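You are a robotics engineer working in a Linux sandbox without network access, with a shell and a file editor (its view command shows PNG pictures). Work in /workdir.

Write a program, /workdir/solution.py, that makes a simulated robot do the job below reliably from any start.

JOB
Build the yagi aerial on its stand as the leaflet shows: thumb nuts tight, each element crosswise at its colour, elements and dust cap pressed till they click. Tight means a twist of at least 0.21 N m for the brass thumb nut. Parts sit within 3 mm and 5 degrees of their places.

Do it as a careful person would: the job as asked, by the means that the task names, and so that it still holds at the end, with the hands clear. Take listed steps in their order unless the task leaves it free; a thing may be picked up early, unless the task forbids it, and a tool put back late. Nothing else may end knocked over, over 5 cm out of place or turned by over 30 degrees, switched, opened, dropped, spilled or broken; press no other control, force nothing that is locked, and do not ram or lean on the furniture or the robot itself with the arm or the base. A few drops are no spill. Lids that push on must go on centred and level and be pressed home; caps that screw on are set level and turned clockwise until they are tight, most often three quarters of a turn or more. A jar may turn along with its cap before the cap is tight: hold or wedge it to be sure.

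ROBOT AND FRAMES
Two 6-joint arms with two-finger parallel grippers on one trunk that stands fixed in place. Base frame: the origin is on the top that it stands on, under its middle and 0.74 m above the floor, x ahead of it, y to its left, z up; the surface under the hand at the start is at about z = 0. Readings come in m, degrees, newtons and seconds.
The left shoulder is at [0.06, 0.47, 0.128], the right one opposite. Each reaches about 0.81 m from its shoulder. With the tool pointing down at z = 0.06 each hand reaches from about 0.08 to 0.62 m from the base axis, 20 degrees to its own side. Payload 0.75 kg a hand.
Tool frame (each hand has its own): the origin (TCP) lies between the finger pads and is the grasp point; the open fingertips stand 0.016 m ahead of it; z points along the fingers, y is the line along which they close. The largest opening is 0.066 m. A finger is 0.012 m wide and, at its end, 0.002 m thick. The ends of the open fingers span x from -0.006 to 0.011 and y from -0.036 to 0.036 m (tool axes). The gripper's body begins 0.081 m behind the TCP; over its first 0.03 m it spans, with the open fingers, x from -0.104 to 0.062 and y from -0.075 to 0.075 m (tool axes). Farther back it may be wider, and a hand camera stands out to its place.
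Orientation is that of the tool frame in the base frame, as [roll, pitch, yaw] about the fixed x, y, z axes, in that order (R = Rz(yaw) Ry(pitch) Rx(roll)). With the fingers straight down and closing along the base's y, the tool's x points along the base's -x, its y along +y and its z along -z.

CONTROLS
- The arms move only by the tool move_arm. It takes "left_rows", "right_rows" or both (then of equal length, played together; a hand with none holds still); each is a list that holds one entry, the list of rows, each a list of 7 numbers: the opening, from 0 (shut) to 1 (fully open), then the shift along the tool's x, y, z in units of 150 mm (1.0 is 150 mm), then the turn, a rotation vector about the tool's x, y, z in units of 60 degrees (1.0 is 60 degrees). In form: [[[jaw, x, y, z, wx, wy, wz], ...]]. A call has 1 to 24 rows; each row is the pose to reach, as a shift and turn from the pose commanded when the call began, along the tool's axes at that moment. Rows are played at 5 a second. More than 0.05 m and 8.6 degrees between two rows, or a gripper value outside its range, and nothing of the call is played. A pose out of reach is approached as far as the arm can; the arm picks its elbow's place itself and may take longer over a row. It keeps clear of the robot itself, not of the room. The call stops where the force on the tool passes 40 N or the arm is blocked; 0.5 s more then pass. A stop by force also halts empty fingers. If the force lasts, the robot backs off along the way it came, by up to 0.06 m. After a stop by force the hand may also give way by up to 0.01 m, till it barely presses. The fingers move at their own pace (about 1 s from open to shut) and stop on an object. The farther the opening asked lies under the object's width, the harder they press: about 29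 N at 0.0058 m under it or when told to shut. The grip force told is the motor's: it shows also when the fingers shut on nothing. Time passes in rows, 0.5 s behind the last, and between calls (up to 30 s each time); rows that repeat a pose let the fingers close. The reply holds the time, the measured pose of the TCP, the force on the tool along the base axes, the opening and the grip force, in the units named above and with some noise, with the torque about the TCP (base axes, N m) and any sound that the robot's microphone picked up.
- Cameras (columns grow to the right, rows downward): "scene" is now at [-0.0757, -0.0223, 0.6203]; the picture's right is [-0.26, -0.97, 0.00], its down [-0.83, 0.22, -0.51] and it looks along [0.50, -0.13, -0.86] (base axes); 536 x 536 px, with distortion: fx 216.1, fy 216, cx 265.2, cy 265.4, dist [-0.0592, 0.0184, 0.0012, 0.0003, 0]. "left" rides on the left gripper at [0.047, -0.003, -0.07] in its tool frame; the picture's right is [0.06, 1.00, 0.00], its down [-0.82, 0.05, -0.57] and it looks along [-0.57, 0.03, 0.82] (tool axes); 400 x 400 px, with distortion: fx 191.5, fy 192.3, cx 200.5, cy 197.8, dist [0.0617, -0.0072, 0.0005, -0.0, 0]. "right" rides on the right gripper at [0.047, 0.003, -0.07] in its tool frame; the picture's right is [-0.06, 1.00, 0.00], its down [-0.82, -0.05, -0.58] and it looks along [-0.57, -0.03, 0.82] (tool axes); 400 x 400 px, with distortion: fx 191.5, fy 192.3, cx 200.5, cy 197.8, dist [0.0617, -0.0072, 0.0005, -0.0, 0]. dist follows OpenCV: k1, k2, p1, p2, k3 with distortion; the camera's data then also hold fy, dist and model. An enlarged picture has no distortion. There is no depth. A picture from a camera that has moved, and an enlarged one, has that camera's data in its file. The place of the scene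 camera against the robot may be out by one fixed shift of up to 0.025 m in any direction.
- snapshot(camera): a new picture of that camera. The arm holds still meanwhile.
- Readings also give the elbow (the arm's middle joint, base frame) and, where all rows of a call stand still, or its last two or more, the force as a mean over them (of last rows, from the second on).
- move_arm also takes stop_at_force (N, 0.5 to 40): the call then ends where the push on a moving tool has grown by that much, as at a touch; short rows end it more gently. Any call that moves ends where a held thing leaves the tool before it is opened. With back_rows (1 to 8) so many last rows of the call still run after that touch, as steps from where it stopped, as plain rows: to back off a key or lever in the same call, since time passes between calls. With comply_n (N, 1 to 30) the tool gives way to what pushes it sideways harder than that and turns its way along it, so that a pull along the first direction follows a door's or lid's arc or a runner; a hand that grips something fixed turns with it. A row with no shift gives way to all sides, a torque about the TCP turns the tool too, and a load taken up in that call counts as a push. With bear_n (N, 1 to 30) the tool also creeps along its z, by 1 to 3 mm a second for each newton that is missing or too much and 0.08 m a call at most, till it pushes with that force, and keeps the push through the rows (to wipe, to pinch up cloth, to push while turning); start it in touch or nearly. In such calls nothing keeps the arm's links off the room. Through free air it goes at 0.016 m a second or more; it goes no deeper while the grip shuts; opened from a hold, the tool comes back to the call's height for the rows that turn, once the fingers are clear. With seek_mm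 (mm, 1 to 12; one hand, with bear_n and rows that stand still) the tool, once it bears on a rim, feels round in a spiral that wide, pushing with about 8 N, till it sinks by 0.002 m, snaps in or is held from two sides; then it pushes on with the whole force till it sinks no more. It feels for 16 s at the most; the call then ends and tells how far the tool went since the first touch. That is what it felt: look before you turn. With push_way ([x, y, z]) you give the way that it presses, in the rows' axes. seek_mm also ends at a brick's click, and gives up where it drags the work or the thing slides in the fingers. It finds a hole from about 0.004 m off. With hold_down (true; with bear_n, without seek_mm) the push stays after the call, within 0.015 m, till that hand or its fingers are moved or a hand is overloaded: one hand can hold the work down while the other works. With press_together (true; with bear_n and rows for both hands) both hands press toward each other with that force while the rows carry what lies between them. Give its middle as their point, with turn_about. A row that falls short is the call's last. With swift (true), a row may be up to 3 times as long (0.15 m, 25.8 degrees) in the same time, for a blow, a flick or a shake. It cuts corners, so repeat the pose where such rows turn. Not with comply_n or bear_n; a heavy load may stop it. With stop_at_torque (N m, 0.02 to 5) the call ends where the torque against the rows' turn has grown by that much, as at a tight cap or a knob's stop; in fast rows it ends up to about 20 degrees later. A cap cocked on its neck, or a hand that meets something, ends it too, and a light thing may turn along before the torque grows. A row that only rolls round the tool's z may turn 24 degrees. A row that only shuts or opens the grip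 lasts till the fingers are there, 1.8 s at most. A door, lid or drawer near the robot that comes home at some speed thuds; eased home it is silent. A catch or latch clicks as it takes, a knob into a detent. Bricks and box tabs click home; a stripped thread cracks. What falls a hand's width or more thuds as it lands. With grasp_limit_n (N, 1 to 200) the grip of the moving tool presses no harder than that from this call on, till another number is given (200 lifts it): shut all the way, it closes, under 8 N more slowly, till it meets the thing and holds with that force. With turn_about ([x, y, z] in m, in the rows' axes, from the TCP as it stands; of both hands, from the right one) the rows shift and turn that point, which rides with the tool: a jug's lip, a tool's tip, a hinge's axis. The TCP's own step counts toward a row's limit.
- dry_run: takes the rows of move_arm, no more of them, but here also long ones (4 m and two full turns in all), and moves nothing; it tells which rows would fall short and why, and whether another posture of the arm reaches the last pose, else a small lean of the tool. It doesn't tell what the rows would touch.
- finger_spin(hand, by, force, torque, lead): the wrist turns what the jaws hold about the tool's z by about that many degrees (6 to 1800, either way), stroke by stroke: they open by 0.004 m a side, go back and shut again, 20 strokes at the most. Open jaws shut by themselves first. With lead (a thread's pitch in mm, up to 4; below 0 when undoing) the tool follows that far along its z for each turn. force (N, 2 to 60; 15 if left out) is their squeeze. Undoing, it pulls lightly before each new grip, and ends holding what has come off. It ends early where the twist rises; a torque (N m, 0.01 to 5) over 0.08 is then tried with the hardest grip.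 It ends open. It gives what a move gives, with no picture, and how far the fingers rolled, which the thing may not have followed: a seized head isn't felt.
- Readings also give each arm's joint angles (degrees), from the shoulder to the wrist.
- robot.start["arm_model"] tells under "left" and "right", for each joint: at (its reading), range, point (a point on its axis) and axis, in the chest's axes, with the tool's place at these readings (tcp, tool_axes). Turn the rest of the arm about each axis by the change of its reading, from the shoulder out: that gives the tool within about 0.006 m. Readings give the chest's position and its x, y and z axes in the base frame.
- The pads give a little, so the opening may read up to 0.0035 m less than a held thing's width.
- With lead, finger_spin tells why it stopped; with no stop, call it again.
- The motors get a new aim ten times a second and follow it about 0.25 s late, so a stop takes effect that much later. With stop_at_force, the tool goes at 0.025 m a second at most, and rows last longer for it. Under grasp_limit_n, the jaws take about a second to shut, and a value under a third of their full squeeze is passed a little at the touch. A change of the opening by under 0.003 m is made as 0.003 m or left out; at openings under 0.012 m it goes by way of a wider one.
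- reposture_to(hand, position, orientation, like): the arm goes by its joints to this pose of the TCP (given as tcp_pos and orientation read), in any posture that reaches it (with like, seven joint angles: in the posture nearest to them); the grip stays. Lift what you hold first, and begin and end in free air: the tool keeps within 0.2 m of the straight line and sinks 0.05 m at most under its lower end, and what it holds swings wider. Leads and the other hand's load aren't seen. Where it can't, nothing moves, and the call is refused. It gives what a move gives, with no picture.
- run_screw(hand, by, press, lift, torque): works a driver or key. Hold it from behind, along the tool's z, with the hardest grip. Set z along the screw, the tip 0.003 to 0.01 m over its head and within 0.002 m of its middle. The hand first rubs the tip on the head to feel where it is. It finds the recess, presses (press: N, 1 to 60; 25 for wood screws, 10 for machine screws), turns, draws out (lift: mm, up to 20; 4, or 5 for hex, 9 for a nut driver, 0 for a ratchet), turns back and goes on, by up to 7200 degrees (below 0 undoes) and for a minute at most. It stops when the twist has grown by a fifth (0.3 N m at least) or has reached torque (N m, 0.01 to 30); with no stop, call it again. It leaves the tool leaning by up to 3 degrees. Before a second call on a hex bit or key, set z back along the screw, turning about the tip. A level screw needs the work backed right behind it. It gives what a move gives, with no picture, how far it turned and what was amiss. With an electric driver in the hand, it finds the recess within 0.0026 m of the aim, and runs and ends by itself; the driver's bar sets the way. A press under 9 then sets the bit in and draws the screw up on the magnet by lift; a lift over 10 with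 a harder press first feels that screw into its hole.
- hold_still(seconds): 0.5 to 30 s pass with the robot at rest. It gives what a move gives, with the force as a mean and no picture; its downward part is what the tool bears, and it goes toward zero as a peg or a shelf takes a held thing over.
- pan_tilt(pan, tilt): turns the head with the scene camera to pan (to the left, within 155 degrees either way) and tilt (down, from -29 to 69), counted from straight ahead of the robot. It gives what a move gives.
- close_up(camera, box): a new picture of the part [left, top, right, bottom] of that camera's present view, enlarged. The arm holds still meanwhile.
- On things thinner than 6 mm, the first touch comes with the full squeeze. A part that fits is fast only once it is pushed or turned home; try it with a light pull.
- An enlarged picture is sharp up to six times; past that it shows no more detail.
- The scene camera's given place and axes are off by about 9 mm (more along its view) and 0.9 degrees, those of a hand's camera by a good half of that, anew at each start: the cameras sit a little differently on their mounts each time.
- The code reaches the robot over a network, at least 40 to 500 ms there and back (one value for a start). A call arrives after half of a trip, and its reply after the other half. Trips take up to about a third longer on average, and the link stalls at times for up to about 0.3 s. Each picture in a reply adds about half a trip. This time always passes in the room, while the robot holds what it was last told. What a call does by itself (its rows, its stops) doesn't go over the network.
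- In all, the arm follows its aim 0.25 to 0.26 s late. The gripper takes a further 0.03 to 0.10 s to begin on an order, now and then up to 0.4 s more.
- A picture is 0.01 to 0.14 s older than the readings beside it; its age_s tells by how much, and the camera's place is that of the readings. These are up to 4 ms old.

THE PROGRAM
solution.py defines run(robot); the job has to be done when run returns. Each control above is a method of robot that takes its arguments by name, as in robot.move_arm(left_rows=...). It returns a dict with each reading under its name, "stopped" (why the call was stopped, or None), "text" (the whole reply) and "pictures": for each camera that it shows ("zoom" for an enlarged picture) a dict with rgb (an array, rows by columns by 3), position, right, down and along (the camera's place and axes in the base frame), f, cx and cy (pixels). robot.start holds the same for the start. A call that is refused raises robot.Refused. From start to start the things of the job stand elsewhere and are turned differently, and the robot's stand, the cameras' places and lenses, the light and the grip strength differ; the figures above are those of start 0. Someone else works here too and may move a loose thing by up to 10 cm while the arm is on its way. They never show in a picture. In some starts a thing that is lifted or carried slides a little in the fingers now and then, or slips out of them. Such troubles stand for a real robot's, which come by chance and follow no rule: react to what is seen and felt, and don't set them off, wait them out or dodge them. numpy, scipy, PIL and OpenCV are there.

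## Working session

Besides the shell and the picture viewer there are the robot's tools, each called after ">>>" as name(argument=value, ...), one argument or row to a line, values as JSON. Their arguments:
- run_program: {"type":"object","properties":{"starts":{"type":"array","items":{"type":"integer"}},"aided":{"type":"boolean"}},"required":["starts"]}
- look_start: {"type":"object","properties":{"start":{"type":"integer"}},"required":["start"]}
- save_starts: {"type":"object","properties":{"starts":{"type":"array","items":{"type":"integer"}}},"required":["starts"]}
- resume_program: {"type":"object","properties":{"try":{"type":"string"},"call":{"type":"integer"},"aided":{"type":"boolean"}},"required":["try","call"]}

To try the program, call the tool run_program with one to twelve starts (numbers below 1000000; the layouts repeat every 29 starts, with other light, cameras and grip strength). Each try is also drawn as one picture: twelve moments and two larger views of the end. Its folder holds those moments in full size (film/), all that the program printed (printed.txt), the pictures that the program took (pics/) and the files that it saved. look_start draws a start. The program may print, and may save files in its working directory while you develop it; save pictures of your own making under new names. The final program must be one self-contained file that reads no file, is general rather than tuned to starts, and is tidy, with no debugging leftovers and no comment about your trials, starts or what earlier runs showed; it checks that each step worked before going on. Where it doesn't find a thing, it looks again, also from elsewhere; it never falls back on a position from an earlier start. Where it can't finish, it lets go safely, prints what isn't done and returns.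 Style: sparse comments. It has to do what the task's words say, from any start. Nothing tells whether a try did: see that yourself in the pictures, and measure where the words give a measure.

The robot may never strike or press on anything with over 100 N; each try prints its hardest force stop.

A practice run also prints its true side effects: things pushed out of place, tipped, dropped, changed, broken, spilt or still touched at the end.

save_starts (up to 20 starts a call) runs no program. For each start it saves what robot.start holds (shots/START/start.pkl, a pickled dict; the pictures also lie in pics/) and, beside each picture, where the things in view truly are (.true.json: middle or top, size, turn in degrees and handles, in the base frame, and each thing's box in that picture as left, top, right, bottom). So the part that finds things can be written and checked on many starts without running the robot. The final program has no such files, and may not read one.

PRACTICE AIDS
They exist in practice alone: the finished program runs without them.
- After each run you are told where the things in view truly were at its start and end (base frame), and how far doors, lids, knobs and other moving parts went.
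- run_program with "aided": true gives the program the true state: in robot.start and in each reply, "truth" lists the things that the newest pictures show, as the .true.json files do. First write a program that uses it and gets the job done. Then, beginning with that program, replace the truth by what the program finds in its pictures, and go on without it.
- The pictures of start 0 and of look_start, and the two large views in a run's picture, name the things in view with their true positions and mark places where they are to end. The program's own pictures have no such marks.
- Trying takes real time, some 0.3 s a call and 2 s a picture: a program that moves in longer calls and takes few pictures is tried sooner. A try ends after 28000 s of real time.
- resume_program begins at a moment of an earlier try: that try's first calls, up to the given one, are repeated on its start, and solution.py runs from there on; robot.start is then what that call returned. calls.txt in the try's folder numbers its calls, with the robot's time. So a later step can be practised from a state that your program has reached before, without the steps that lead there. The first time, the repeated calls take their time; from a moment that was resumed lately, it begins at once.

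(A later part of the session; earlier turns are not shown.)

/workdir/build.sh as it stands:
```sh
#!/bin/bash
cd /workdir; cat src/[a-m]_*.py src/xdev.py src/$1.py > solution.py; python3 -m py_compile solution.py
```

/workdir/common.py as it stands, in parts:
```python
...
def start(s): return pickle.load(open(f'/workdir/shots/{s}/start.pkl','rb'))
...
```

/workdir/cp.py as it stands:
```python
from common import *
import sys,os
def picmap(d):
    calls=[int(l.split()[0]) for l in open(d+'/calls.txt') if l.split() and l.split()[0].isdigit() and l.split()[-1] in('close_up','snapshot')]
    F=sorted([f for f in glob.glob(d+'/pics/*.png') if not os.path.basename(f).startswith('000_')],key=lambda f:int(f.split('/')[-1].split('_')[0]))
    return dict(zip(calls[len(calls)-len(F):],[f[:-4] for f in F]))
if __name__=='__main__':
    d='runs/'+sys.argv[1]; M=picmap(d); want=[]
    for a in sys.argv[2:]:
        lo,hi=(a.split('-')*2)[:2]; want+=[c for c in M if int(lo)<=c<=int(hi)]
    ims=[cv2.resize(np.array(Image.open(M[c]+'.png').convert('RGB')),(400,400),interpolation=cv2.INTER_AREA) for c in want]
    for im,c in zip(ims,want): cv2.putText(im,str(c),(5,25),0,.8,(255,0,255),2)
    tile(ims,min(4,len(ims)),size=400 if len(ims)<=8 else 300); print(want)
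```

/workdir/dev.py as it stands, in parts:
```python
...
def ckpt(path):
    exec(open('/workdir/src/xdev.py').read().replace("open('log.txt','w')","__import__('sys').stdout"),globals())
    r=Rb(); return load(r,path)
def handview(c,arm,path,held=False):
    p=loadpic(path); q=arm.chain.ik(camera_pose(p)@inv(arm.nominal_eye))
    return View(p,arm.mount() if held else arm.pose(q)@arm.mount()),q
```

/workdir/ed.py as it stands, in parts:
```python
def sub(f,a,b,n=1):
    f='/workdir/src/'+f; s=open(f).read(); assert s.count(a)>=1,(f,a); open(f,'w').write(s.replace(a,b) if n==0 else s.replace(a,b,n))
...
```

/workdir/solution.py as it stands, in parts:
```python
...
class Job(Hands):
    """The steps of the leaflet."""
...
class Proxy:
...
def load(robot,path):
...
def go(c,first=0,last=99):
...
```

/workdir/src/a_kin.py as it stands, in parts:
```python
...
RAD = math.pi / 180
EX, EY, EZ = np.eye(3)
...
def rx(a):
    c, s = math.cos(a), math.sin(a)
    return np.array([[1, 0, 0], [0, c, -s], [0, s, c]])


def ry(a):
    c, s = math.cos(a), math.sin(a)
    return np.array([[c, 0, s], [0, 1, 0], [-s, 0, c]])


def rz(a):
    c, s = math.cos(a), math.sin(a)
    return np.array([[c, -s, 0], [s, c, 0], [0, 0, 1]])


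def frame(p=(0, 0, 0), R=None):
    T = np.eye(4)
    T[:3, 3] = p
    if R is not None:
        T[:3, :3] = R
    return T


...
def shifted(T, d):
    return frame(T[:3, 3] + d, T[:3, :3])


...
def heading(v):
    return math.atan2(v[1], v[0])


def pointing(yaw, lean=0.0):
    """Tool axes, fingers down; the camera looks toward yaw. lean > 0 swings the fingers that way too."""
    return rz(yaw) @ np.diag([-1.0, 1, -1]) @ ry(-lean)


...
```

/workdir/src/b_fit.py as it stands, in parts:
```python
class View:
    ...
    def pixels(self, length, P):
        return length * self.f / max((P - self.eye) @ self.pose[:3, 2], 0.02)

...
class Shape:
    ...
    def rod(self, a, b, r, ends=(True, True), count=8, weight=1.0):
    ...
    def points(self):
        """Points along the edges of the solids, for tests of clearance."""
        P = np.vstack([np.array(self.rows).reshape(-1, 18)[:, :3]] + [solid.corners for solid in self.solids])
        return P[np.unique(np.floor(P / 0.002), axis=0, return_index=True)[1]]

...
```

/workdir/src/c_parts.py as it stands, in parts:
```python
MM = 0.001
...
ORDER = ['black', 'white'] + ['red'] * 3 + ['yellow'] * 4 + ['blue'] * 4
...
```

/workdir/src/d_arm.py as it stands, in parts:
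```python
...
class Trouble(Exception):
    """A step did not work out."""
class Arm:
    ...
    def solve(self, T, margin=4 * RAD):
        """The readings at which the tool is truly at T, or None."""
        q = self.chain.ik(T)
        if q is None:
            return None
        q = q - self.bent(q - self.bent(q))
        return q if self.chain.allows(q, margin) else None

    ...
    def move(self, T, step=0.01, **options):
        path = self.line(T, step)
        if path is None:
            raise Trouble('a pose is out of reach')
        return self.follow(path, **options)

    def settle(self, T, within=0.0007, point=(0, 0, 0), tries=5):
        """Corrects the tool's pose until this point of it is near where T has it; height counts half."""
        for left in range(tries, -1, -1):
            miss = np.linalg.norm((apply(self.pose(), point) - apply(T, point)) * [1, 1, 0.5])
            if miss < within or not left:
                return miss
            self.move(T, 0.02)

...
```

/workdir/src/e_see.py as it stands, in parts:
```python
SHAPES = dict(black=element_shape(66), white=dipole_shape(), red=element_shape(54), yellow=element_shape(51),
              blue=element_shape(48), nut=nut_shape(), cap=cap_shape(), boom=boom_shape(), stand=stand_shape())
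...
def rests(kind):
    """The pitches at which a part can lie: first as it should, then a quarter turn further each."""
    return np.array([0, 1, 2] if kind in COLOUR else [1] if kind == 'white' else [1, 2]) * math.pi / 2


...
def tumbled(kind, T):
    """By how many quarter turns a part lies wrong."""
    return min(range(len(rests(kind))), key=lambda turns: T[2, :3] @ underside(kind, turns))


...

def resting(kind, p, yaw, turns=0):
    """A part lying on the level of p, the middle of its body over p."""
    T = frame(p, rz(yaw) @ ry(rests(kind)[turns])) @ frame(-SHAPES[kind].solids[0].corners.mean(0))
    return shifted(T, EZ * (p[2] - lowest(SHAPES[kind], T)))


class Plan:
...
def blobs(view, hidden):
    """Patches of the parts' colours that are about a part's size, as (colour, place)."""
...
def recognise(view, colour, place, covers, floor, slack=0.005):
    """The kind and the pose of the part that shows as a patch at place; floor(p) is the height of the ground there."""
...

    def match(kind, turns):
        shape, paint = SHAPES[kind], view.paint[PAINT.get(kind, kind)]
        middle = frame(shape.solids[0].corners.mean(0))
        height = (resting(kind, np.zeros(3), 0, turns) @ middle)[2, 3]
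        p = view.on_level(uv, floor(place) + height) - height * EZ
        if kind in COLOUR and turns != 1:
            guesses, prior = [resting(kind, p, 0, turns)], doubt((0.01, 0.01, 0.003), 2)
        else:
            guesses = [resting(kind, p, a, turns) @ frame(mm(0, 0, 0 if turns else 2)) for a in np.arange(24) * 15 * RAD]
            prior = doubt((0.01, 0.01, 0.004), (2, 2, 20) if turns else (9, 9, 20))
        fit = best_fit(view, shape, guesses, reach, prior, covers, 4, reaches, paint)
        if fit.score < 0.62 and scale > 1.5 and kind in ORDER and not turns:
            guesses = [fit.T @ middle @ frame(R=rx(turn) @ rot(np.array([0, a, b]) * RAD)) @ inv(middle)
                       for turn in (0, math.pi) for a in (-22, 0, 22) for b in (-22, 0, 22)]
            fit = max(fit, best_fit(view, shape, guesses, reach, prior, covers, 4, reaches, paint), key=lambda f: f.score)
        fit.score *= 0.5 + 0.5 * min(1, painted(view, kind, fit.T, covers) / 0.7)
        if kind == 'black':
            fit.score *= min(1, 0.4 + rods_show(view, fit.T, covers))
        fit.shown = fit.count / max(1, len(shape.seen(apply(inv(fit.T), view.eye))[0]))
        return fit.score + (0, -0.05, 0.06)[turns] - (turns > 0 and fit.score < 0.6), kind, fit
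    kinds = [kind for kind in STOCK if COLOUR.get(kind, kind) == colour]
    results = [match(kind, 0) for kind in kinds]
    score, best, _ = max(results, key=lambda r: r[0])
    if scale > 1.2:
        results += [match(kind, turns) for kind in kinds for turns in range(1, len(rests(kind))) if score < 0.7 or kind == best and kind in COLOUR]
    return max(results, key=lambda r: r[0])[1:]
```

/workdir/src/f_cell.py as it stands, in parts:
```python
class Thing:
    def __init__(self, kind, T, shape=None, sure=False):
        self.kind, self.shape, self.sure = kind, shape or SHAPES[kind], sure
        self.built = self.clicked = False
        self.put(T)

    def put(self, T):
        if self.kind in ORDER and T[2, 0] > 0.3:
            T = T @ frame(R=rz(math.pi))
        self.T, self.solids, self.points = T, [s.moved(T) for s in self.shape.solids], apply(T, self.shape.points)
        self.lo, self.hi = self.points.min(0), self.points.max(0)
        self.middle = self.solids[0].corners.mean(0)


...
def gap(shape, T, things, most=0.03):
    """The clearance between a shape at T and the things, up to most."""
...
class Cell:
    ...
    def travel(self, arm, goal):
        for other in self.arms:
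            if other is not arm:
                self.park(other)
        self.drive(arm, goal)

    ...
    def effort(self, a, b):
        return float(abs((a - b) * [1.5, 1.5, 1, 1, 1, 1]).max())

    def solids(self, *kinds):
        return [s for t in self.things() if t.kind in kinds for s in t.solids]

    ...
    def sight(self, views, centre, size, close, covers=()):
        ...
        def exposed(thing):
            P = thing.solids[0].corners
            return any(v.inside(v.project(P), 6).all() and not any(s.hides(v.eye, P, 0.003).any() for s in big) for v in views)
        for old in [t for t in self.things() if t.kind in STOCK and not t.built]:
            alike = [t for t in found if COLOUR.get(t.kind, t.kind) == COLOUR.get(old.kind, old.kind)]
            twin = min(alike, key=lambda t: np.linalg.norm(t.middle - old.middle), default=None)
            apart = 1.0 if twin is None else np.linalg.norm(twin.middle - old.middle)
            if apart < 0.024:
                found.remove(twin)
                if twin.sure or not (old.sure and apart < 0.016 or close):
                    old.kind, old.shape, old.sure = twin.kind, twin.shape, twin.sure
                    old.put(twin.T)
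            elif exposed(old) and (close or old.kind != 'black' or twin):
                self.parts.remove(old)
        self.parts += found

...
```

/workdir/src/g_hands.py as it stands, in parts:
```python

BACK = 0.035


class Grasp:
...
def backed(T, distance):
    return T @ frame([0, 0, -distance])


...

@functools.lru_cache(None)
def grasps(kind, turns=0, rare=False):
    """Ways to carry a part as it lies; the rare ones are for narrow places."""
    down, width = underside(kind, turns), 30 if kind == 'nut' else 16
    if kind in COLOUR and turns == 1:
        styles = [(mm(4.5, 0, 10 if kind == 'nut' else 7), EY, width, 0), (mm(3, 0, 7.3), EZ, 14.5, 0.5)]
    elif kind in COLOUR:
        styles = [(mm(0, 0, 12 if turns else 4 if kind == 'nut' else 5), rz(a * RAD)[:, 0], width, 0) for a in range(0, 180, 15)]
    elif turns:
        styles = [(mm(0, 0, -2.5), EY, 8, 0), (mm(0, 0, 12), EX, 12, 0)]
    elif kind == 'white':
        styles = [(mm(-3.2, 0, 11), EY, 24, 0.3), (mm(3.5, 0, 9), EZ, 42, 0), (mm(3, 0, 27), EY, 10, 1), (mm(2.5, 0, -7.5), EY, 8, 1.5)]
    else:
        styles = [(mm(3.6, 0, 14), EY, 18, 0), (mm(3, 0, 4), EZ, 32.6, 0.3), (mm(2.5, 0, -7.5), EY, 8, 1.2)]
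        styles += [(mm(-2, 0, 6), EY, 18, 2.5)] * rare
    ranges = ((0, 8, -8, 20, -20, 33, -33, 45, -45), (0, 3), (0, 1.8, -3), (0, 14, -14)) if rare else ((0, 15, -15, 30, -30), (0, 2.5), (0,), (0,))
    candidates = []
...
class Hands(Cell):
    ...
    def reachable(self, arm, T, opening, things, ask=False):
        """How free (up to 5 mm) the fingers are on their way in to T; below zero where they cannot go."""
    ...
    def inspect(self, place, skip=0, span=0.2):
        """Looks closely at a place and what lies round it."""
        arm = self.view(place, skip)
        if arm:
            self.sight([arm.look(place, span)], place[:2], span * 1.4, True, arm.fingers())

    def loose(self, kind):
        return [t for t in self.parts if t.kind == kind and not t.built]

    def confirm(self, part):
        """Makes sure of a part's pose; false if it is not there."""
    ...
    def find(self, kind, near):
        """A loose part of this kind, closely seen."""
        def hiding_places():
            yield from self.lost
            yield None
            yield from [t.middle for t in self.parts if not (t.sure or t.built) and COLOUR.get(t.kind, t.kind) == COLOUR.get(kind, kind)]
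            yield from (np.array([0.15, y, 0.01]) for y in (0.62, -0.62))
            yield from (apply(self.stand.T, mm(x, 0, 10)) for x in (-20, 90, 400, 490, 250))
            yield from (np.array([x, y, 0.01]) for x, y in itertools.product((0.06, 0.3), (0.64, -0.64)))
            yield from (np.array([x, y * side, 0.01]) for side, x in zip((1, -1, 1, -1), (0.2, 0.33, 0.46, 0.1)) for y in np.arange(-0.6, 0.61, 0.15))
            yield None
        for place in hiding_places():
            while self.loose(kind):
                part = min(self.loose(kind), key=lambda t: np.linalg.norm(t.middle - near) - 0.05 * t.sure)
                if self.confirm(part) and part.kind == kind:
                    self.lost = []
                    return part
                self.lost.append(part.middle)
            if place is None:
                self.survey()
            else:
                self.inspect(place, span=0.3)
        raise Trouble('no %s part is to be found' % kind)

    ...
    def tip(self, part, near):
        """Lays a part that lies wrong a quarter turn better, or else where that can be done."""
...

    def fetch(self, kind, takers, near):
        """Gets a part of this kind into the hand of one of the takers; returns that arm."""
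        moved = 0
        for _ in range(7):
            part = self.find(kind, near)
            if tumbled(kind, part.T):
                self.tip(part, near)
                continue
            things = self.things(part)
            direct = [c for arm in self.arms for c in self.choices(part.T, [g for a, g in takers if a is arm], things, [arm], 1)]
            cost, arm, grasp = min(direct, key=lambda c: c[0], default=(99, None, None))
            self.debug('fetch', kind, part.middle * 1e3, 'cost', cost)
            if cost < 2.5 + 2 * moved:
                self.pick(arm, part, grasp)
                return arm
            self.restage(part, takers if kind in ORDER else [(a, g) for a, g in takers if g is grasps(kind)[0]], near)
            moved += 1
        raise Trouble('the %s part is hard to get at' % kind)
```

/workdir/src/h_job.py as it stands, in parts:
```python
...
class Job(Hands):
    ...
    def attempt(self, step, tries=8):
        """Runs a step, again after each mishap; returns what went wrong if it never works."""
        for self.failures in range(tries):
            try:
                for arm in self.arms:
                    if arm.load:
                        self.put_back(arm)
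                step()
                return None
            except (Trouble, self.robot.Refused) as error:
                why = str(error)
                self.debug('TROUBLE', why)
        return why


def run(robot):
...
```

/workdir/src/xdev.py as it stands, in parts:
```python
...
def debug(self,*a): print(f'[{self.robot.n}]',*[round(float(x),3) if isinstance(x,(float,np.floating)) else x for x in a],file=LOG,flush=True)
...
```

View /workdir/v/a.png

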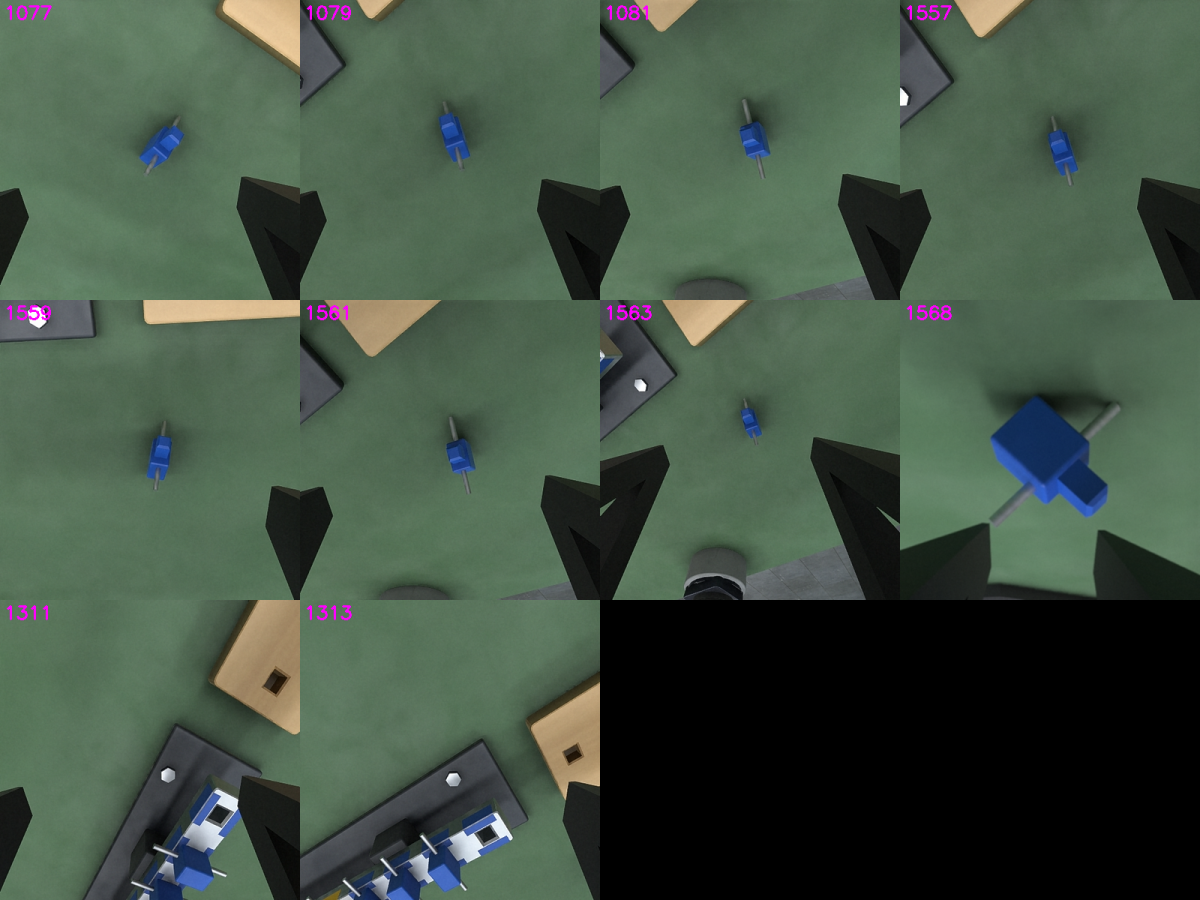

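```bash
cd /workdir && head -20 src/a_kin.py && cat > t.py <<'E'
from ed import *
sub('e_see.py','''def resting(kind, p, yaw, turns=0):
    """A part lying on the level of p, the middle of its body over p."""
    T = frame(p, rz(yaw) @ ry(rests(kind)[turns])) @ frame(-SHAPES[kind].solids[0].corners.mean(0))
''','''@functools.lru_cache(None)
def props(kind):
    """The rolls at which an element can stand on edge, on the end of its rod."""
    hull = ConvexHull(SHAPES[kind].points[:, 1:])
    return [math.atan2(-y, -z) for ends, (y, z, _) in zip(hull.points[hull.simplices], hull.equations)
            if y > 0.3 and np.linalg.norm(ends[0] - ends[1]) > 0.012 and kind in ORDER]


def on_edge(kind, T):
    return kind in ORDER and abs(T[2, 0]) < 0.4 and (T[2, 2] > -0.94 or kind == 'white')


def resting(kind, p, yaw, turns=0, roll=None):
    """A part lying on the level of p, the middle of its body over p."""
    T = frame(p, rz(yaw) @ (rx(roll) if roll else ry(rests(kind)[turns]))) @ frame(-SHAPES[kind].solids[0].corners.mean(0))
''')
sub('e_see.py','    def match(kind, turns):','    def match(kind, turns, roll=None):')
sub('e_see.py','height = (resting(kind, np.zeros(3), 0, turns) @ middle)[2, 3]','height = (resting(kind, np.zeros(3), 0, turns, roll) @ middle)[2, 3]')
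sub('e_see.py','guesses = [resting(kind, p, a, turns) @ frame(','guesses = [resting(kind, p, a, turns, roll) @ frame(')
sub('e_see.py','''    return max(results, key=lambda r: r[0])[1:]''','''        if max(r[0] for r in results) < 0.62:
            results += [match(kind, 1, roll) for kind in kinds for roll in props(kind)]
    return max(results, key=lambda r: r[0])[1:]''')
sub('g_hands.py','''        for place in hiding_places():
            while self.loose(kind):
                part = min(self.loose(kind), key=lambda t: np.linalg.norm(t.middle - near) - 0.05 * t.sure)
                if self.confirm(part) and part.kind == kind:
                    self.lost = []
                    return part
                self.lost.append(part.middle)
            if place is None:
''','''        doubtful = []
        for place in hiding_places():
            for _ in range(6):
                fresh = [t for t in self.loose(kind) if t.sure or sum(np.linalg.norm(t.middle - p) < 0.03 for p in doubtful) < 3]
                if not fresh or self.weary():
                    break
                part = min(fresh, key=lambda t: np.linalg.norm(t.middle - near) - 0.05 * t.sure)
                if self.confirm(part) and part.kind == kind:
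                    self.lost = []
                    return part
                again = any(np.linalg.norm(part.middle - p) < 0.03 for p in doubtful)
                doubtful.append(part.middle)
                self.lost = self.lost[-3:] + [part.middle]
                if again and part not in self.parts and part.glimpsed > 1 and kind != 'black':
                    with contextlib.suppress(Trouble):
                        self.topple(part)
            if self.weary():
                break
            if place is None:
''')
sub('g_hands.py','            yield from self.lost\n','            yield from list(self.lost)\n')
sub('g_hands.py','''    def loose(self, kind):''','''    def weary(self):
        return max(arm.reply['clock'] for arm in self.arms) > PATIENCE

    def loose(self, kind):''')
sub('g_hands.py','BACK = 0.035\n','BACK = 0.035\nPATIENCE = 4500\n')
sub('g_hands.py','''    def fetch(self, kind, takers, near):''','''    def topple(self, part):
        """Pushes a part that stands on edge, or in a pose that is not made out, over with the shut fingertips."""
        things, options = self.things(part), []
        for arm, turn, side in itertools.product(self.arms, np.arange(8) * 45 * RAD, (0, math.pi)):
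            yaw = heading(part.T[:, 0]) + turn
            way = rz(yaw)[:, 0]
            ends = [frame(part.middle + way * d + 0.019 * EZ, pointing(yaw + side)) for d in (-0.027 - 0.012 * abs(math.sin(turn)), 0, 0.01)]
            if all(self.reachable(arm, T, 0, things) > 0.002 for T in ends):
                room = gap(part.shape, shifted(part.T, way * 0.03 + 0.003 * EZ), things)
                cost = 3 * abs(math.sin(turn)) - 60 * room + 0.1 * self.effort(arm.solve(ends[0]), arm.q) + self.dice.uniform(0, 0.7) * self.failures
                options.append((cost, arm, way, ends))
        if not options:
            raise Trouble('no way to lay the %s part flat' % part.kind)
        _, arm, way, ends = min(options, key=lambda o: o[0])
        self.debug('topple', part.kind, arm.hand, part.middle * 1e3, way)
        arm.jaw = 0.0
        self.travel(arm, arm.solve(backed(ends[0], BACK), 0))
        arm.move(ends[0], 0.006)
        arm.settle(ends[0], 0.0012, tries=2)
        arm.move(ends[2], 0.004, learn=False)
        arm.move(backed(ends[2], BACK))
        part.put(resting(part.kind, (part.middle + way * 0.018) * [1, 1, 0], 0))
        part.sure = False
        self.inspect(part.middle)

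    def fetch(self, kind, takers, near):''')
sub('g_hands.py','''            if tumbled(kind, part.T):
                self.tip(part, near)
''','''            if on_edge(kind, part.T):
                self.topple(part)
                continue
            if tumbled(kind, part.T):
                self.tip(part, near)
''')
sub('f_cell.py','''        self.built = self.clicked = False
''','''        self.built, self.clicked, self.glimpsed = False, False, 0
''')
sub('f_cell.py','''                found.remove(twin)
''','''                found.remove(twin)
                old.glimpsed += close
''')
sub('h_job.py','''                self.debug('TROUBLE', why)
''','''                self.debug('TROUBLE', why)
                if self.weary():
                    break
''')
E
python3 t.py; cat > t.py <<'E'
from dev import *
from cp import picmap
c=ckpt('runs/049_start1/ck_s18.pkl'); M=picmap('runs/049_start1')
for k in ORDER[:3]+['blue']: print(k,np.array(props(k))/RAD)
ims=[]
for call in (1077,1079,1081,1557,1559,1561,1563):
    arm=c.arms[1]; v,q=handview(c,arm,M[call])
    for colour,p in blobs(v,[s for t in c.things() if t.built for s in t.solids]):
        t=time.time(); kind,fit=recognise(v,colour,p,[],c.floor)
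        th=Thing(kind,fit.T)
        print(call,kind,round(fit.score,2),round(fit.shown,2),th.middle*1e3,fit.T[2,:3],on_edge(kind,fit.T),round(v.pixels(MM,p),2),round(time.time()-t,2))
print([ (t.kind,t.middle*1e3) for t in c.parts if not t.built], c.lost)
E
python3 t.py
```

```text
import contextlib
import copy
import functools
import itertools
import math
import re
import numpy as np
import cv2
from scipy.spatial.transform import Rotation
from scipy.spatial import ConvexHull

RAD = math.pi / 180
EX, EY, EZ = np.eye(3)


def rot(v):
    return cv2.Rodrigues(np.asarray(v, float).reshape(3, 1))[0]


def rotvec(R):
black [-148.66  -27.25]
white [ -34.64 -143.97]
red [-140.93  -32.75]
blue [-135.75  -36.3 ]
1077 blue 0.7 1.0 [ 189.71 -188.02   15.07] [-0.01 -0.71 -0.7 ] True 2.04 0.27
1079 blue 0.68 1.0 [ 189.68 -188.65   14.52] [-0.   -0.71 -0.7 ] True 2.06 0.26
1081 blue 0.74 1.01 [ 189.72 -188.83   14.6 ] [ 0.01 -0.72 -0.7 ] True 2.05 0.28
1557 blue 0.72 1.0 [ 189.51 -188.64   13.96] [ 0.   -0.72 -0.7 ] True 2.05 0.27
1559 blue 0.7 1.0 [ 189.92 -188.28   15.55] [ 0.01 -0.71 -0.7 ] True 2.01 0.25
1561 blue 0.68 1.0 [ 194.32 -189.92   18.93] [-0.05 -0.6   0.8 ] True 2.01 0.25
1563 blue 0.76 1.0 [ 189.96 -188.66   13.51] [ 0.   -0.71 -0.7 ] True 1.38 0.2
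[('cap', array([475.96, 602.47,   7.24])), ('blue', array([ 187.58, -185.16,   12.07]))] []
```

```bash
cd /workdir && cat > src/x6.py <<'E'
def run(robot):
    if robot.start['clock']>5: go(load(Proxy(robot),'/workdir/runs/049_start1/ck_s18.pkl'),19,99)
    else: go(Job(Proxy(robot)))
E
cat src/x5.py; sed -i 's/^PATIENCE = .*/PATIENCE = 3600/' src/g_hands.py; ./build.sh x6; grep "CHECKPOINT s18 " runs/049_start1/log.txt; python3 -c "import ast;ast.parse(open('solution.py').read())"
```

```text
def run(robot):
    go(Job(Proxy(robot)))
[1075] CHECKPOINT s18 calls 1075 clock 1783.4 real 1799 cpu 78
```

>>> resume_program(
  try="049_start1",
  call=1075,
  aided=true,
)

```text
start 1: the program ran to its end; ended at 1943 s after 97 calls; force stops 0; side effects: none; picture: runs/050_start1/film.png
truly, at the start (base frame, m): aerial boom middle [0.378, 0.154, 0.01], turned -93.0 degrees; brass thumb nut middle [0.59, 0.279, 0.008], turned -62.0 degrees; brass thumb nut middle [0.498, 0.361, 0.008], turned -172.0 degrees; black reflector middle [0.158, 0.598, 0.006], turned -76.0 degrees; white dipole middle [0.162, 0.323, 0.008], turned -70.0 degrees; red director middle [0.208, 0.415, 0.006], turned 176.0 degrees; red director middle [0.234, 0.693, 0.006], turned 52.0 degrees; red director middle [0.32, -0.168, 0.009], turned 89.0 degrees; yellow director middle [0.47, 0.429, 0.006], turned 30.0 degrees; yellow director middle [0.166, 0.137, 0.006], turned -71.0 degrees; yellow director middle [0.366, -0.38, 0.006], turned 125.0 degrees; yellow director middle [0.208, -0.182, 0.006], turned -28.0 degrees; blue director middle [0.371, 0.616, 0.006], turned -164.0 degrees; blue director middle [0.395, -0.193, 0.006], turned 93.0 degrees; blue director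 middle [0.195, -0.432, 0.006], turned 70.0 degrees; blue director middle [0.401, -0.291, 0.006], turned 29.0 degrees
truly, at the end (base frame, m): aerial boom middle [0.29, 0.099, 0.05], turned -90.0 degrees; brass thumb nut middle [0.29, 0.273, 0.068], turned -174.0 degrees; brass thumb nut middle [0.29, 0.328, 0.068], turned 65.0 degrees; black reflector middle [0.29, 0.227, 0.065], turned -90.0 degrees; white dipole middle [0.29, 0.197, 0.07], turned -89.0 degrees; red director middle [0.29, 0.167, 0.065], turned -90.0 degrees; red director middle [0.29, 0.107, 0.065], turned -91.0 degrees; red director middle [0.29, 0.137, 0.065], turned 90.0 degrees; yellow director middle [0.29, -0.013, 0.065], turned -89.0 degrees; yellow director middle [0.29, 0.077, 0.065], turned -89.0 degrees; yellow director middle [0.29, 0.017, 0.065], turned -89.0 degrees; yellow director middle [0.29, 0.047, 0.065], turned -90.0 degrees; blue director middle [0.29, -0.103, 0.065], turned 91.0 degrees; blue director middle [0.29, -0.043, 0.065], turned -90.0 degrees; blue director middle [0.29, -0.133, 0.065], turned 88.0 degrees; blue director middle [0.29, -0.073, 0.065], turned -91.0 degrees
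DONE
```

```bash
cd /workdir; head -12 runs/050_start1/log.txt | cut -c1-180; rm -rf runs/049_start1/pics; ./build.sh x5
```

```text
[1075] STEP 19 press in element 13 (blue)
[1077] topple blue right [ 189.82 -188.44   15.48] [0.24 0.97 0.  ]
[1085] fetch blue [ 206.87 -159.22    6.07] cost 0.472
[1087] pick blue right score 0.751 shift [-0.17  0.12  0.5  -0.26 -1.37 -0.31] low 0.07
[1089] pick blue right score 0.738 shift [-0.11 -0.06  0.01 -0.6  -0.93 -0.1 ] low 0.143
[1095]    at [ 0.5  -0.   -0.68  0.06  0.02 -0.15] [-0.8, -6.6, 2.0]
[1096]    width 16.9 18.0
[1098]    hold blue 0.675 [-0.11 -1.05  0.07 -0.4   0.04  0.33] loose 0.686 [-0.11  0.11  0.49]
[1101]    hold blue 0.787 [-0.05 -0.07  0.22  0.1  -0.18  0.02] loose 0.79 [-0.06  0.15 -0.89]
[1101]    boom 0.764 [ 0.22 -1.35  0.05  0.09  0.11 -0.04] tip [ 1.62 -0.67 33.98] [-0.74  0.1  -0.01] [1.3, 1.0, 3.6]
[1103]    hold blue 0.775 [ 0.08  0.03 -0.12 -0.03 -0.05 -0.08] loose 0.773 [ 0.09 -0.16 -0.13]
[1103]    boom 0.733 [ 0.22 -1.78  0.2   0.14  0.07 -0.03] tip [ 1.24  0.64 17.64] [-0.24  0.26  0.4 ] [1.6, 0.4, 3.9]
```

>>> run_program(
  starts=[23,24,25,26,27,31,45,51],
  aided=true,
)

```text
start 23: the program ran to its end; ended at 1780 s after 1104 calls; force stops 0; side effects: none; picture: runs/051_start23/film.png
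truly, at the start (base frame, m): aerial boom middle [0.423, -0.122, 0.01], turned 88.0 degrees; brass thumb nut middle [0.458, 0.27, 0.008], turned 13.0 degrees; brass thumb nut middle [0.326, 0.373, 0.008], turned -66.0 degrees; black reflector middle [0.351, 0.284, 0.006], turned -60.0 degrees; white dipole middle [0.188, 0.123, 0.012], turned 180.0 degrees; red director middle [0.195, 0.612, 0.006], turned -105.0 degrees; red director middle [0.331, 0.093, 0.006], turned 81.0 degrees; red director middle [0.316, -0.113, 0.006], turned -15.0 degrees; yellow director middle [0.319, 0.447, 0.006], turned 158.0 degrees; yellow director middle [0.332, -0.476, 0.006], turned -18.0 degrees; yellow director middle [0.044, -0.339, 0.006], turned -30.0 degrees; yellow director middle [0.336, -0.295, 0.006], turned 142.0 degrees; blue director middle [0.067, 0.328, 0.006], turned 121.0 degrees; blue director middle [0.247, -0.016, 0.014], turned 154.0 degrees; blue director middle [0.129, -0.254, 0.006], turned -156.0 degrees; blue director middle [0.329, -0.204, 0.006], turned 3.0 degrees
truly, at the end (base frame, m): aerial boom middle [0.24, 0.05, 0.05], turned -90.0 degrees; brass thumb nut middle [0.24, 0.223, 0.068], turned -102.0 degrees; brass thumb nut middle [0.24, 0.278, 0.068], turned 138.0 degrees; black reflector middle [0.24, 0.178, 0.065], turned -90.0 degrees; white dipole middle [0.24, 0.148, 0.07], turned -92.0 degrees; red director middle [0.24, 0.058, 0.065], turned -89.0 degrees; red director middle [0.24, 0.118, 0.065], turned -90.0 degrees; red director middle [0.24, 0.088, 0.065], turned -88.0 degrees; yellow director middle [0.24, -0.062, 0.065], turned -89.0 degrees; yellow director middle [0.24, -0.032, 0.065], turned -89.0 degrees; yellow director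 middle [0.24, -0.002, 0.065], turned -91.0 degrees; yellow director middle [0.24, 0.028, 0.065], turned -89.0 degrees; blue director middle [0.24, -0.182, 0.065], turned -89.0 degrees; blue director middle [0.24, -0.092, 0.065], turned -90.0 degrees; blue director middle [0.24, -0.152, 0.065], turned -90.0 degrees; blue director middle [0.24, -0.122, 0.065], turned -89.0 degrees
DONE

start 24: the program ran to its end; ended at 2025 s after 1321 calls; force stops 0; side effects: yagi cap is still touched; picture: runs/051_start24/film.png
truly, at the start (base frame, m): aerial boom middle [0.34, -0.15, 0.01], turned -90.0 degrees; brass thumb nut middle [0.303, 0.14, 0.008], turned -79.0 degrees; brass thumb nut middle [0.409, 0.269, 0.008], turned -68.0 degrees; black reflector middle [0.343, 0.281, 0.006], turned -171.0 degrees; white dipole middle [0.242, -0.133, 0.016], turned -83.0 degrees; red director middle [0.131, 0.214, 0.006], turned -136.0 degrees; red director middle [0.39, 0.203, 0.006], turned -75.0 degrees; red director middle [0.217, -0.357, 0.014], turned -179.0 degrees; yellow director middle [0.445, 0.073, 0.006], turned 155.0 degrees; yellow director middle [0.1, -0.143, 0.006], turned 116.0 degrees; yellow director middle [0.407, -0.592, 0.006], turned 157.0 degrees; yellow director middle [0.243, -0.718, 0.006], turned -173.0 degrees; blue director middle [0.149, 0.288, 0.006], turned 173.0 degrees; blue director middle [0.291, -0.285, 0.009], turned 0.0 degrees; blue director middle [0.194, -0.283, 0.009], turned 133.0 degrees; blue director middle [0.4, -0.243, 0.006], turned 173.0 degrees
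truly, at the end (base frame, m): aerial boom middle [0.24, -0.15, 0.05], turned -90.0 degrees; brass thumb nut middle [0.24, 0.078, 0.068], turned -84.0 degrees; brass thumb nut middle [0.24, 0.023, 0.068], turned -6.0 degrees; black reflector middle [0.24, -0.022, 0.065], turned -90.0 degrees; white dipole middle [0.24, -0.052, 0.07], turned -92.0 degrees; red director middle [0.24, -0.082, 0.065], turned -89.0 degrees; red director middle [0.24, -0.112, 0.065], turned -90.0 degrees; red director middle [0.24, -0.142, 0.065], turned -90.0 degrees; yellow director middle [0.24, -0.202, 0.065], turned -89.0 degrees; yellow director middle [0.24, -0.172, 0.065], turned -89.0 degrees; yellow director middle [0.24, -0.232, 0.065], turned -90.0 degrees; yellow director middle [0.24, -0.262, 0.065], turned -90.0 degrees; blue director middle [0.239, -0.382, 0.065], turned -90.0 degrees; blue director middle [0.239, -0.322, 0.065], turned -91.0 degrees; blue director middle [0.239, -0.292, 0.065], turned -90.0 degrees; blue director middle [0.239, -0.352, 0.065], turned -90.0 degrees
FAILED 20 no free way for the left arm

start 25: the program ran to its end; ended at 1701 s after 1081 calls; force stops 0; side effects: none; picture: runs/051_start25/film.png
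truly, at the start (base frame, m): aerial boom middle [0.369, -0.103, 0.01], turned -89.0 degrees; brass thumb nut middle [0.382, 0.251, 0.008], turned -67.0 degrees; brass thumb nut middle [0.481, 0.232, 0.008], turned 138.0 degrees; black reflector middle [0.275, 0.422, 0.006], turned 78.0 degrees; white dipole middle [0.077, 0.223, 0.008], turned 142.0 degrees; red director middle [0.137, 0.139, 0.006], turned 90.0 degrees; red director middle [0.48, 0.091, 0.006], turned 7.0 degrees; red director middle [0.453, -0.224, 0.006], turned -120.0 degrees; yellow director middle [0.358, 0.188, 0.006], turned -84.0 degrees; yellow director middle [0.44, -0.417, 0.006], turned 104.0 degrees; yellow director middle [0.19, -0.306, 0.006], turned -92.0 degrees; yellow director middle [0.489, -0.55, 0.006], turned -55.0 degrees; blue director middle [0.44, 0.352, 0.006], turned -169.0 degrees; blue director middle [0.191, -0.152, 0.006], turned 91.0 degrees; blue director middle [0.11, -0.265, 0.006], turned -131.0 degrees; blue director middle [0.146, -0.62, 0.006], turned -41.0 degrees
truly, at the end (base frame, m): aerial boom middle [0.289, -0.099, 0.05], turned -90.0 degrees; brass thumb nut middle [0.29, 0.128, 0.068], turned 170.0 degrees; brass thumb nut middle [0.29, 0.073, 0.068], turned 7.0 degrees; black reflector middle [0.29, 0.029, 0.065], turned 91.0 degrees; white dipole middle [0.29, -0.001, 0.07], turned 92.0 degrees; red director middle [0.289, -0.091, 0.065], turned -90.0 degrees; red director middle [0.29, -0.031, 0.065], turned -89.0 degrees; red director middle [0.289, -0.061, 0.065], turned -88.0 degrees; yellow director middle [0.289, -0.181, 0.065], turned -90.0 degrees; yellow director middle [0.289, -0.151, 0.065], turned -89.0 degrees; yellow director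 middle [0.289, -0.121, 0.065], turned -90.0 degrees; yellow director middle [0.289, -0.211, 0.065], turned -90.0 degrees; blue director middle [0.289, -0.301, 0.065], turned -91.0 degrees; blue director middle [0.289, -0.241, 0.065], turned -87.0 degrees; blue director middle [0.289, -0.271, 0.065], turned -88.0 degrees; blue director middle [0.288, -0.331, 0.065], turned -91.0 degrees
DONE

start 26: the program ran to its end; ended at 1935 s after 1328 calls; force stops 0; side effects: none; picture: runs/051_start26/film.png
truly, at the start (base frame, m): aerial boom middle [0.391, 0.1, 0.01], turned -89.0 degrees; brass thumb nut middle [0.52, 0.419, 0.008], turned 27.0 degrees; brass thumb nut middle [0.567, 0.533, 0.008], turned 100.0 degrees; black reflector middle [0.219, 0.493, 0.006], turned -29.0 degrees; white dipole middle [0.407, 0.422, 0.008], turned 125.0 degrees; red director middle [0.108, 0.316, 0.006], turned 31.0 degrees; red director middle [0.217, 0.194, 0.006], turned -42.0 degrees; red director middle [0.299, -0.473, 0.006], turned 115.0 degrees; yellow director middle [0.478, 0.255, 0.006], turned 127.0 degrees; yellow director middle [0.163, 0.014, 0.006], turned -167.0 degrees; yellow director middle [0.157, -0.214, 0.006], turned -134.0 degrees; yellow director middle [0.157, -0.379, 0.006], turned 88.0 degrees; blue director middle [0.495, 0.533, 0.006], turned 179.0 degrees; blue director middle [0.15, 0.095, 0.006], turned -173.0 degrees; blue director middle [0.48, -0.037, 0.006], turned -87.0 degrees; blue director middle [0.413, -0.243, 0.006], turned -167.0 degrees
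truly, at the end (base frame, m): aerial boom middle [0.29, 0.1, 0.05], turned -90.0 degrees; brass thumb nut middle [0.29, 0.328, 0.068], turned -133.0 degrees; brass thumb nut middle [0.29, 0.273, 0.068], turned 65.0 degrees; black reflector middle [0.29, 0.228, 0.065], turned -90.0 degrees; white dipole middle [0.29, 0.198, 0.07], turned -90.0 degrees; red director middle [0.29, 0.138, 0.065], turned -91.0 degrees; red director middle [0.29, 0.168, 0.065], turned -89.0 degrees; red director middle [0.29, 0.108, 0.065], turned -90.0 degrees; yellow director middle [0.29, 0.018, 0.065], turned -92.0 degrees; yellow director middle [0.29, 0.078, 0.065], turned -90.0 degrees; yellow director middle [0.29, 0.048, 0.065], turned -90.0 degrees; yellow director middle [0.29, -0.012, 0.065], turned -89.0 degrees; blue director middle [0.29, -0.132, 0.065], turned -91.0 degrees; blue director middle [0.29, -0.042, 0.065], turned -89.0 degrees; blue director middle [0.29, -0.102, 0.065], turned -92.0 degrees; blue director middle [0.29, -0.072, 0.065], turned -92.0 degrees
DONE

start 27: the program ran to its end; ended at 1684 s after 1106 calls; force stops 0; side effects: none; picture: runs/051_start27/film.png
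truly, at the start (base frame, m): aerial boom middle [0.39, -0.1, 0.01], turned -90.0 degrees; brass thumb nut middle [0.437, 0.194, 0.008], turned 27.0 degrees; brass thumb nut middle [0.388, 0.328, 0.008], turned -150.0 degrees; black reflector middle [0.119, 0.086, 0.006], turned -49.0 degrees; white dipole middle [0.297, -0.09, 0.016], turned -5.0 degrees; red director middle [0.116, -0.023, 0.006], turned 141.0 degrees; red director middle [0.224, 0.194, 0.006], turned -167.0 degrees; red director middle [0.494, -0.281, 0.006], turned -39.0 degrees; yellow director middle [0.543, 0.27, 0.006], turned 150.0 degrees; yellow director middle [0.331, -0.321, 0.012], turned 0.0 degrees; yellow director middle [0.377, -0.424, 0.006], turned -5.0 degrees; yellow director middle [0.462, -0.546, 0.006], turned -50.0 degrees; blue director middle [0.173, 0.295, 0.006], turned -131.0 degrees; blue director middle [0.157, -0.368, 0.006], turned -128.0 degrees; blue director middle [0.488, -0.392, 0.006], turned 62.0 degrees; blue director middle [0.215, -0.695, 0.006], turned 143.0 degrees
truly, at the end (base frame, m): aerial boom middle [0.289, -0.1, 0.05], turned -90.0 degrees; brass thumb nut middle [0.29, 0.128, 0.068], turned 68.0 degrees; brass thumb nut middle [0.29, 0.073, 0.068], turned -159.0 degrees; black reflector middle [0.29, 0.028, 0.065], turned -89.0 degrees; white dipole middle [0.29, -0.002, 0.07], turned -90.0 degrees; red director middle [0.29, -0.032, 0.065], turned -90.0 degrees; red director middle [0.29, -0.062, 0.065], turned -89.0 degrees; red director middle [0.289, -0.092, 0.065], turned -89.0 degrees; yellow director middle [0.289, -0.212, 0.065], turned -89.0 degrees; yellow director middle [0.289, -0.122, 0.065], turned -89.0 degrees; yellow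 director middle [0.289, -0.152, 0.065], turned -89.0 degrees; yellow director middle [0.289, -0.182, 0.065], turned -90.0 degrees; blue director middle [0.288, -0.332, 0.065], turned -91.0 degrees; blue director middle [0.289, -0.242, 0.065], turned -90.0 degrees; blue director middle [0.289, -0.272, 0.065], turned -90.0 degrees; blue director middle [0.288, -0.302, 0.065], turned -93.0 degrees
DONE

start 31: the program ran to its end; ended at 2181 s after 1435 calls; force stops 0; side effects: yagi cap is still touched; picture: runs/051_start31/film.png
truly, at the start (base frame, m): aerial boom middle [0.432, -0.039, 0.01], turned 91.0 degrees; brass thumb nut middle [0.371, 0.239, 0.008], turned -94.0 degrees; brass thumb nut middle [0.367, 0.311, 0.008], turned -80.0 degrees; black reflector middle [0.496, 0.328, 0.006], turned -97.0 degrees; white dipole middle [0.275, -0.002, 0.016], turned -39.0 degrees; red director middle [0.16, 0.322, 0.006], turned 135.0 degrees; red director middle [0.524, 0.247, 0.006], turned 34.0 degrees; red director middle [0.465, -0.617, 0.006], turned 92.0 degrees; yellow director middle [0.181, 0.096, 0.006], turned 172.0 degrees; yellow director middle [0.279, -0.626, 0.006], turned -105.0 degrees; yellow director middle [0.254, -0.2, 0.014], turned -177.0 degrees; yellow director middle [0.199, -0.475, 0.006], turned 36.0 degrees; blue director middle [0.109, 0.198, 0.006], turned 119.0 degrees; blue director middle [0.498, -0.431, 0.006], turned 152.0 degrees; blue director middle [0.275, -0.335, 0.015], turned -45.0 degrees; blue director middle [0.406, -0.347, 0.006], turned 56.0 degrees
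truly, at the end (base frame, m): aerial boom middle [0.291, -0.1, 0.05], turned -90.0 degrees; brass thumb nut middle [0.29, 0.128, 0.068], turned 97.0 degrees; brass thumb nut middle [0.29, 0.073, 0.068], turned 46.0 degrees; black reflector middle [0.291, 0.028, 0.065], turned -90.0 degrees; white dipole middle [0.291, -0.002, 0.07], turned -91.0 degrees; red director middle [0.291, -0.062, 0.065], turned -89.0 degrees; red director middle [0.291, -0.032, 0.065], turned -89.0 degrees; red director middle [0.291, -0.092, 0.065], turned -89.0 degrees; yellow director middle [0.291, -0.152, 0.065], turned -90.0 degrees; yellow director middle [0.29, -0.212, 0.065], turned -90.0 degrees; yellow director middle [0.291, -0.122, 0.065], turned -90.0 degrees; yellow director middle [0.291, -0.182, 0.065], turned -93.0 degrees; blue director middle [0.29, -0.332, 0.065], turned -90.0 degrees; blue director middle [0.29, -0.302, 0.065], turned -90.0 degrees; blue director middle [0.29, -0.272, 0.065], turned -89.0 degrees; blue director middle [0.29, -0.242, 0.065], turned -89.0 degrees
FAILED 20 the cap does not go on

start 45: the program ran to its end; ended at 1884 s after 1335 calls; force stops 4, the hardest at 48 N; side effects: none; picture: runs/051_start45/film.png
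truly, at the start (base frame, m): aerial boom middle [0.381, 0.098, 0.01], turned -90.0 degrees; brass thumb nut middle [0.397, 0.419, 0.008], turned 81.0 degrees; brass thumb nut middle [0.464, 0.515, 0.008], turned 50.0 degrees; black reflector middle [0.302, 0.37, 0.007], turned 43.0 degrees; white dipole middle [0.602, 0.324, 0.008], turned -10.0 degrees; red director middle [0.366, 0.558, 0.006], turned 51.0 degrees; red director middle [0.323, 0.183, 0.014], turned 15.0 degrees; red director middle [0.298, -0.115, 0.014], turned -148.0 degrees; yellow director middle [0.169, 0.308, 0.006], turned -129.0 degrees; yellow director middle [0.383, -0.228, 0.006], turned 62.0 degrees; yellow director middle [0.075, -0.154, 0.006], turned -44.0 degrees; yellow director middle [0.336, -0.406, 0.006], turned -76.0 degrees; blue director middle [0.329, 0.289, 0.013], turned 0.0 degrees; blue director middle [0.132, -0.292, 0.006], turned 54.0 degrees; blue director middle [0.482, 0.095, 0.006], turned -36.0 degrees; blue director middle [0.412, -0.354, 0.006], turned -120.0 degrees
truly, at the end (base frame, m): aerial boom middle [0.29, 0.1, 0.05], turned -90.0 degrees; brass thumb nut middle [0.29, 0.328, 0.068], turned -55.0 degrees; brass thumb nut middle [0.29, 0.273, 0.068], turned -124.0 degrees; black reflector middle [0.29, 0.228, 0.065], turned -90.0 degrees; white dipole middle [0.29, 0.198, 0.07], turned -90.0 degrees; red director middle [0.29, 0.108, 0.065], turned -90.0 degrees; red director middle [0.29, 0.168, 0.065], turned -90.0 degrees; red director middle [0.29, 0.138, 0.065], turned -89.0 degrees; yellow director middle [0.29, 0.078, 0.065], turned -89.0 degrees; yellow director middle [0.29, 0.048, 0.065], turned -88.0 degrees; yellow director middle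 [0.29, 0.018, 0.065], turned -90.0 degrees; yellow director middle [0.29, -0.012, 0.065], turned -91.0 degrees; blue director middle [0.29, -0.132, 0.065], turned -90.0 degrees; blue director middle [0.29, -0.072, 0.065], turned -90.0 degrees; blue director middle [0.29, -0.042, 0.065], turned -89.0 degrees; blue director middle [0.29, -0.102, 0.065], turned -89.0 degrees
DONE

start 51: the program ran to its end; ended at 1576 s after 1065 calls; force stops 0; side effects: none; picture: runs/051_start51/film.png
truly, at the start (base frame, m): aerial boom middle [0.433, -0.015, 0.01], turned -81.0 degrees; brass thumb nut middle [0.428, 0.381, 0.008], turned 19.0 degrees; brass thumb nut middle [0.464, 0.468, 0.008], turned 176.0 degrees; black reflector middle [0.332, 0.684, 0.006], turned 134.0 degrees; white dipole middle [0.284, 0.176, 0.016], turned -136.0 degrees; red director middle [0.246, 0.323, 0.01], turned 172.0 degrees; red director middle [0.095, 0.136, 0.006], turned -80.0 degrees; red director middle [0.402, -0.491, 0.006], turned 174.0 degrees; yellow director middle [0.346, 0.303, 0.006], turned -40.0 degrees; yellow director middle [0.173, 0.137, 0.006], turned -5.0 degrees; yellow director middle [0.194, -0.416, 0.006], turned -142.0 degrees; yellow director middle [0.253, -0.502, 0.006], turned -109.0 degrees; blue director middle [0.211, 0.45, 0.006], turned -106.0 degrees; blue director middle [0.147, -0.329, 0.006], turned 50.0 degrees; blue director middle [0.241, -0.045, 0.009], turned -180.0 degrees; blue director middle [0.127, -0.234, 0.006], turned -103.0 degrees
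truly, at the end (base frame, m): aerial boom middle [0.29, 0.101, 0.05], turned -90.0 degrees; brass thumb nut middle [0.29, 0.328, 0.068], turned -117.0 degrees; brass thumb nut middle [0.29, 0.273, 0.068], turned -55.0 degrees; black reflector middle [0.29, 0.229, 0.065], turned -90.0 degrees; white dipole middle [0.29, 0.199, 0.07], turned -91.0 degrees; red director middle [0.29, 0.169, 0.065], turned -89.0 degrees; red director middle [0.29, 0.139, 0.065], turned -90.0 degrees; red director middle [0.29, 0.109, 0.065], turned -88.0 degrees; yellow director middle [0.291, 0.049, 0.065], turned -90.0 degrees; yellow director middle [0.291, 0.079, 0.065], turned -87.0 degrees; yellow director middle [0.291, 0.019, 0.065], turned -89.0 degrees; yellow director middle [0.291, -0.011, 0.065], turned -90.0 degrees; blue director middle [0.291, -0.131, 0.065], turned -88.0 degrees; blue director middle [0.291, -0.101, 0.065], turned -89.0 degrees; blue director middle [0.291, -0.041, 0.065], turned -89.0 degrees; blue director middle [0.291, -0.071, 0.065], turned -89.0 degrees
DONE
```

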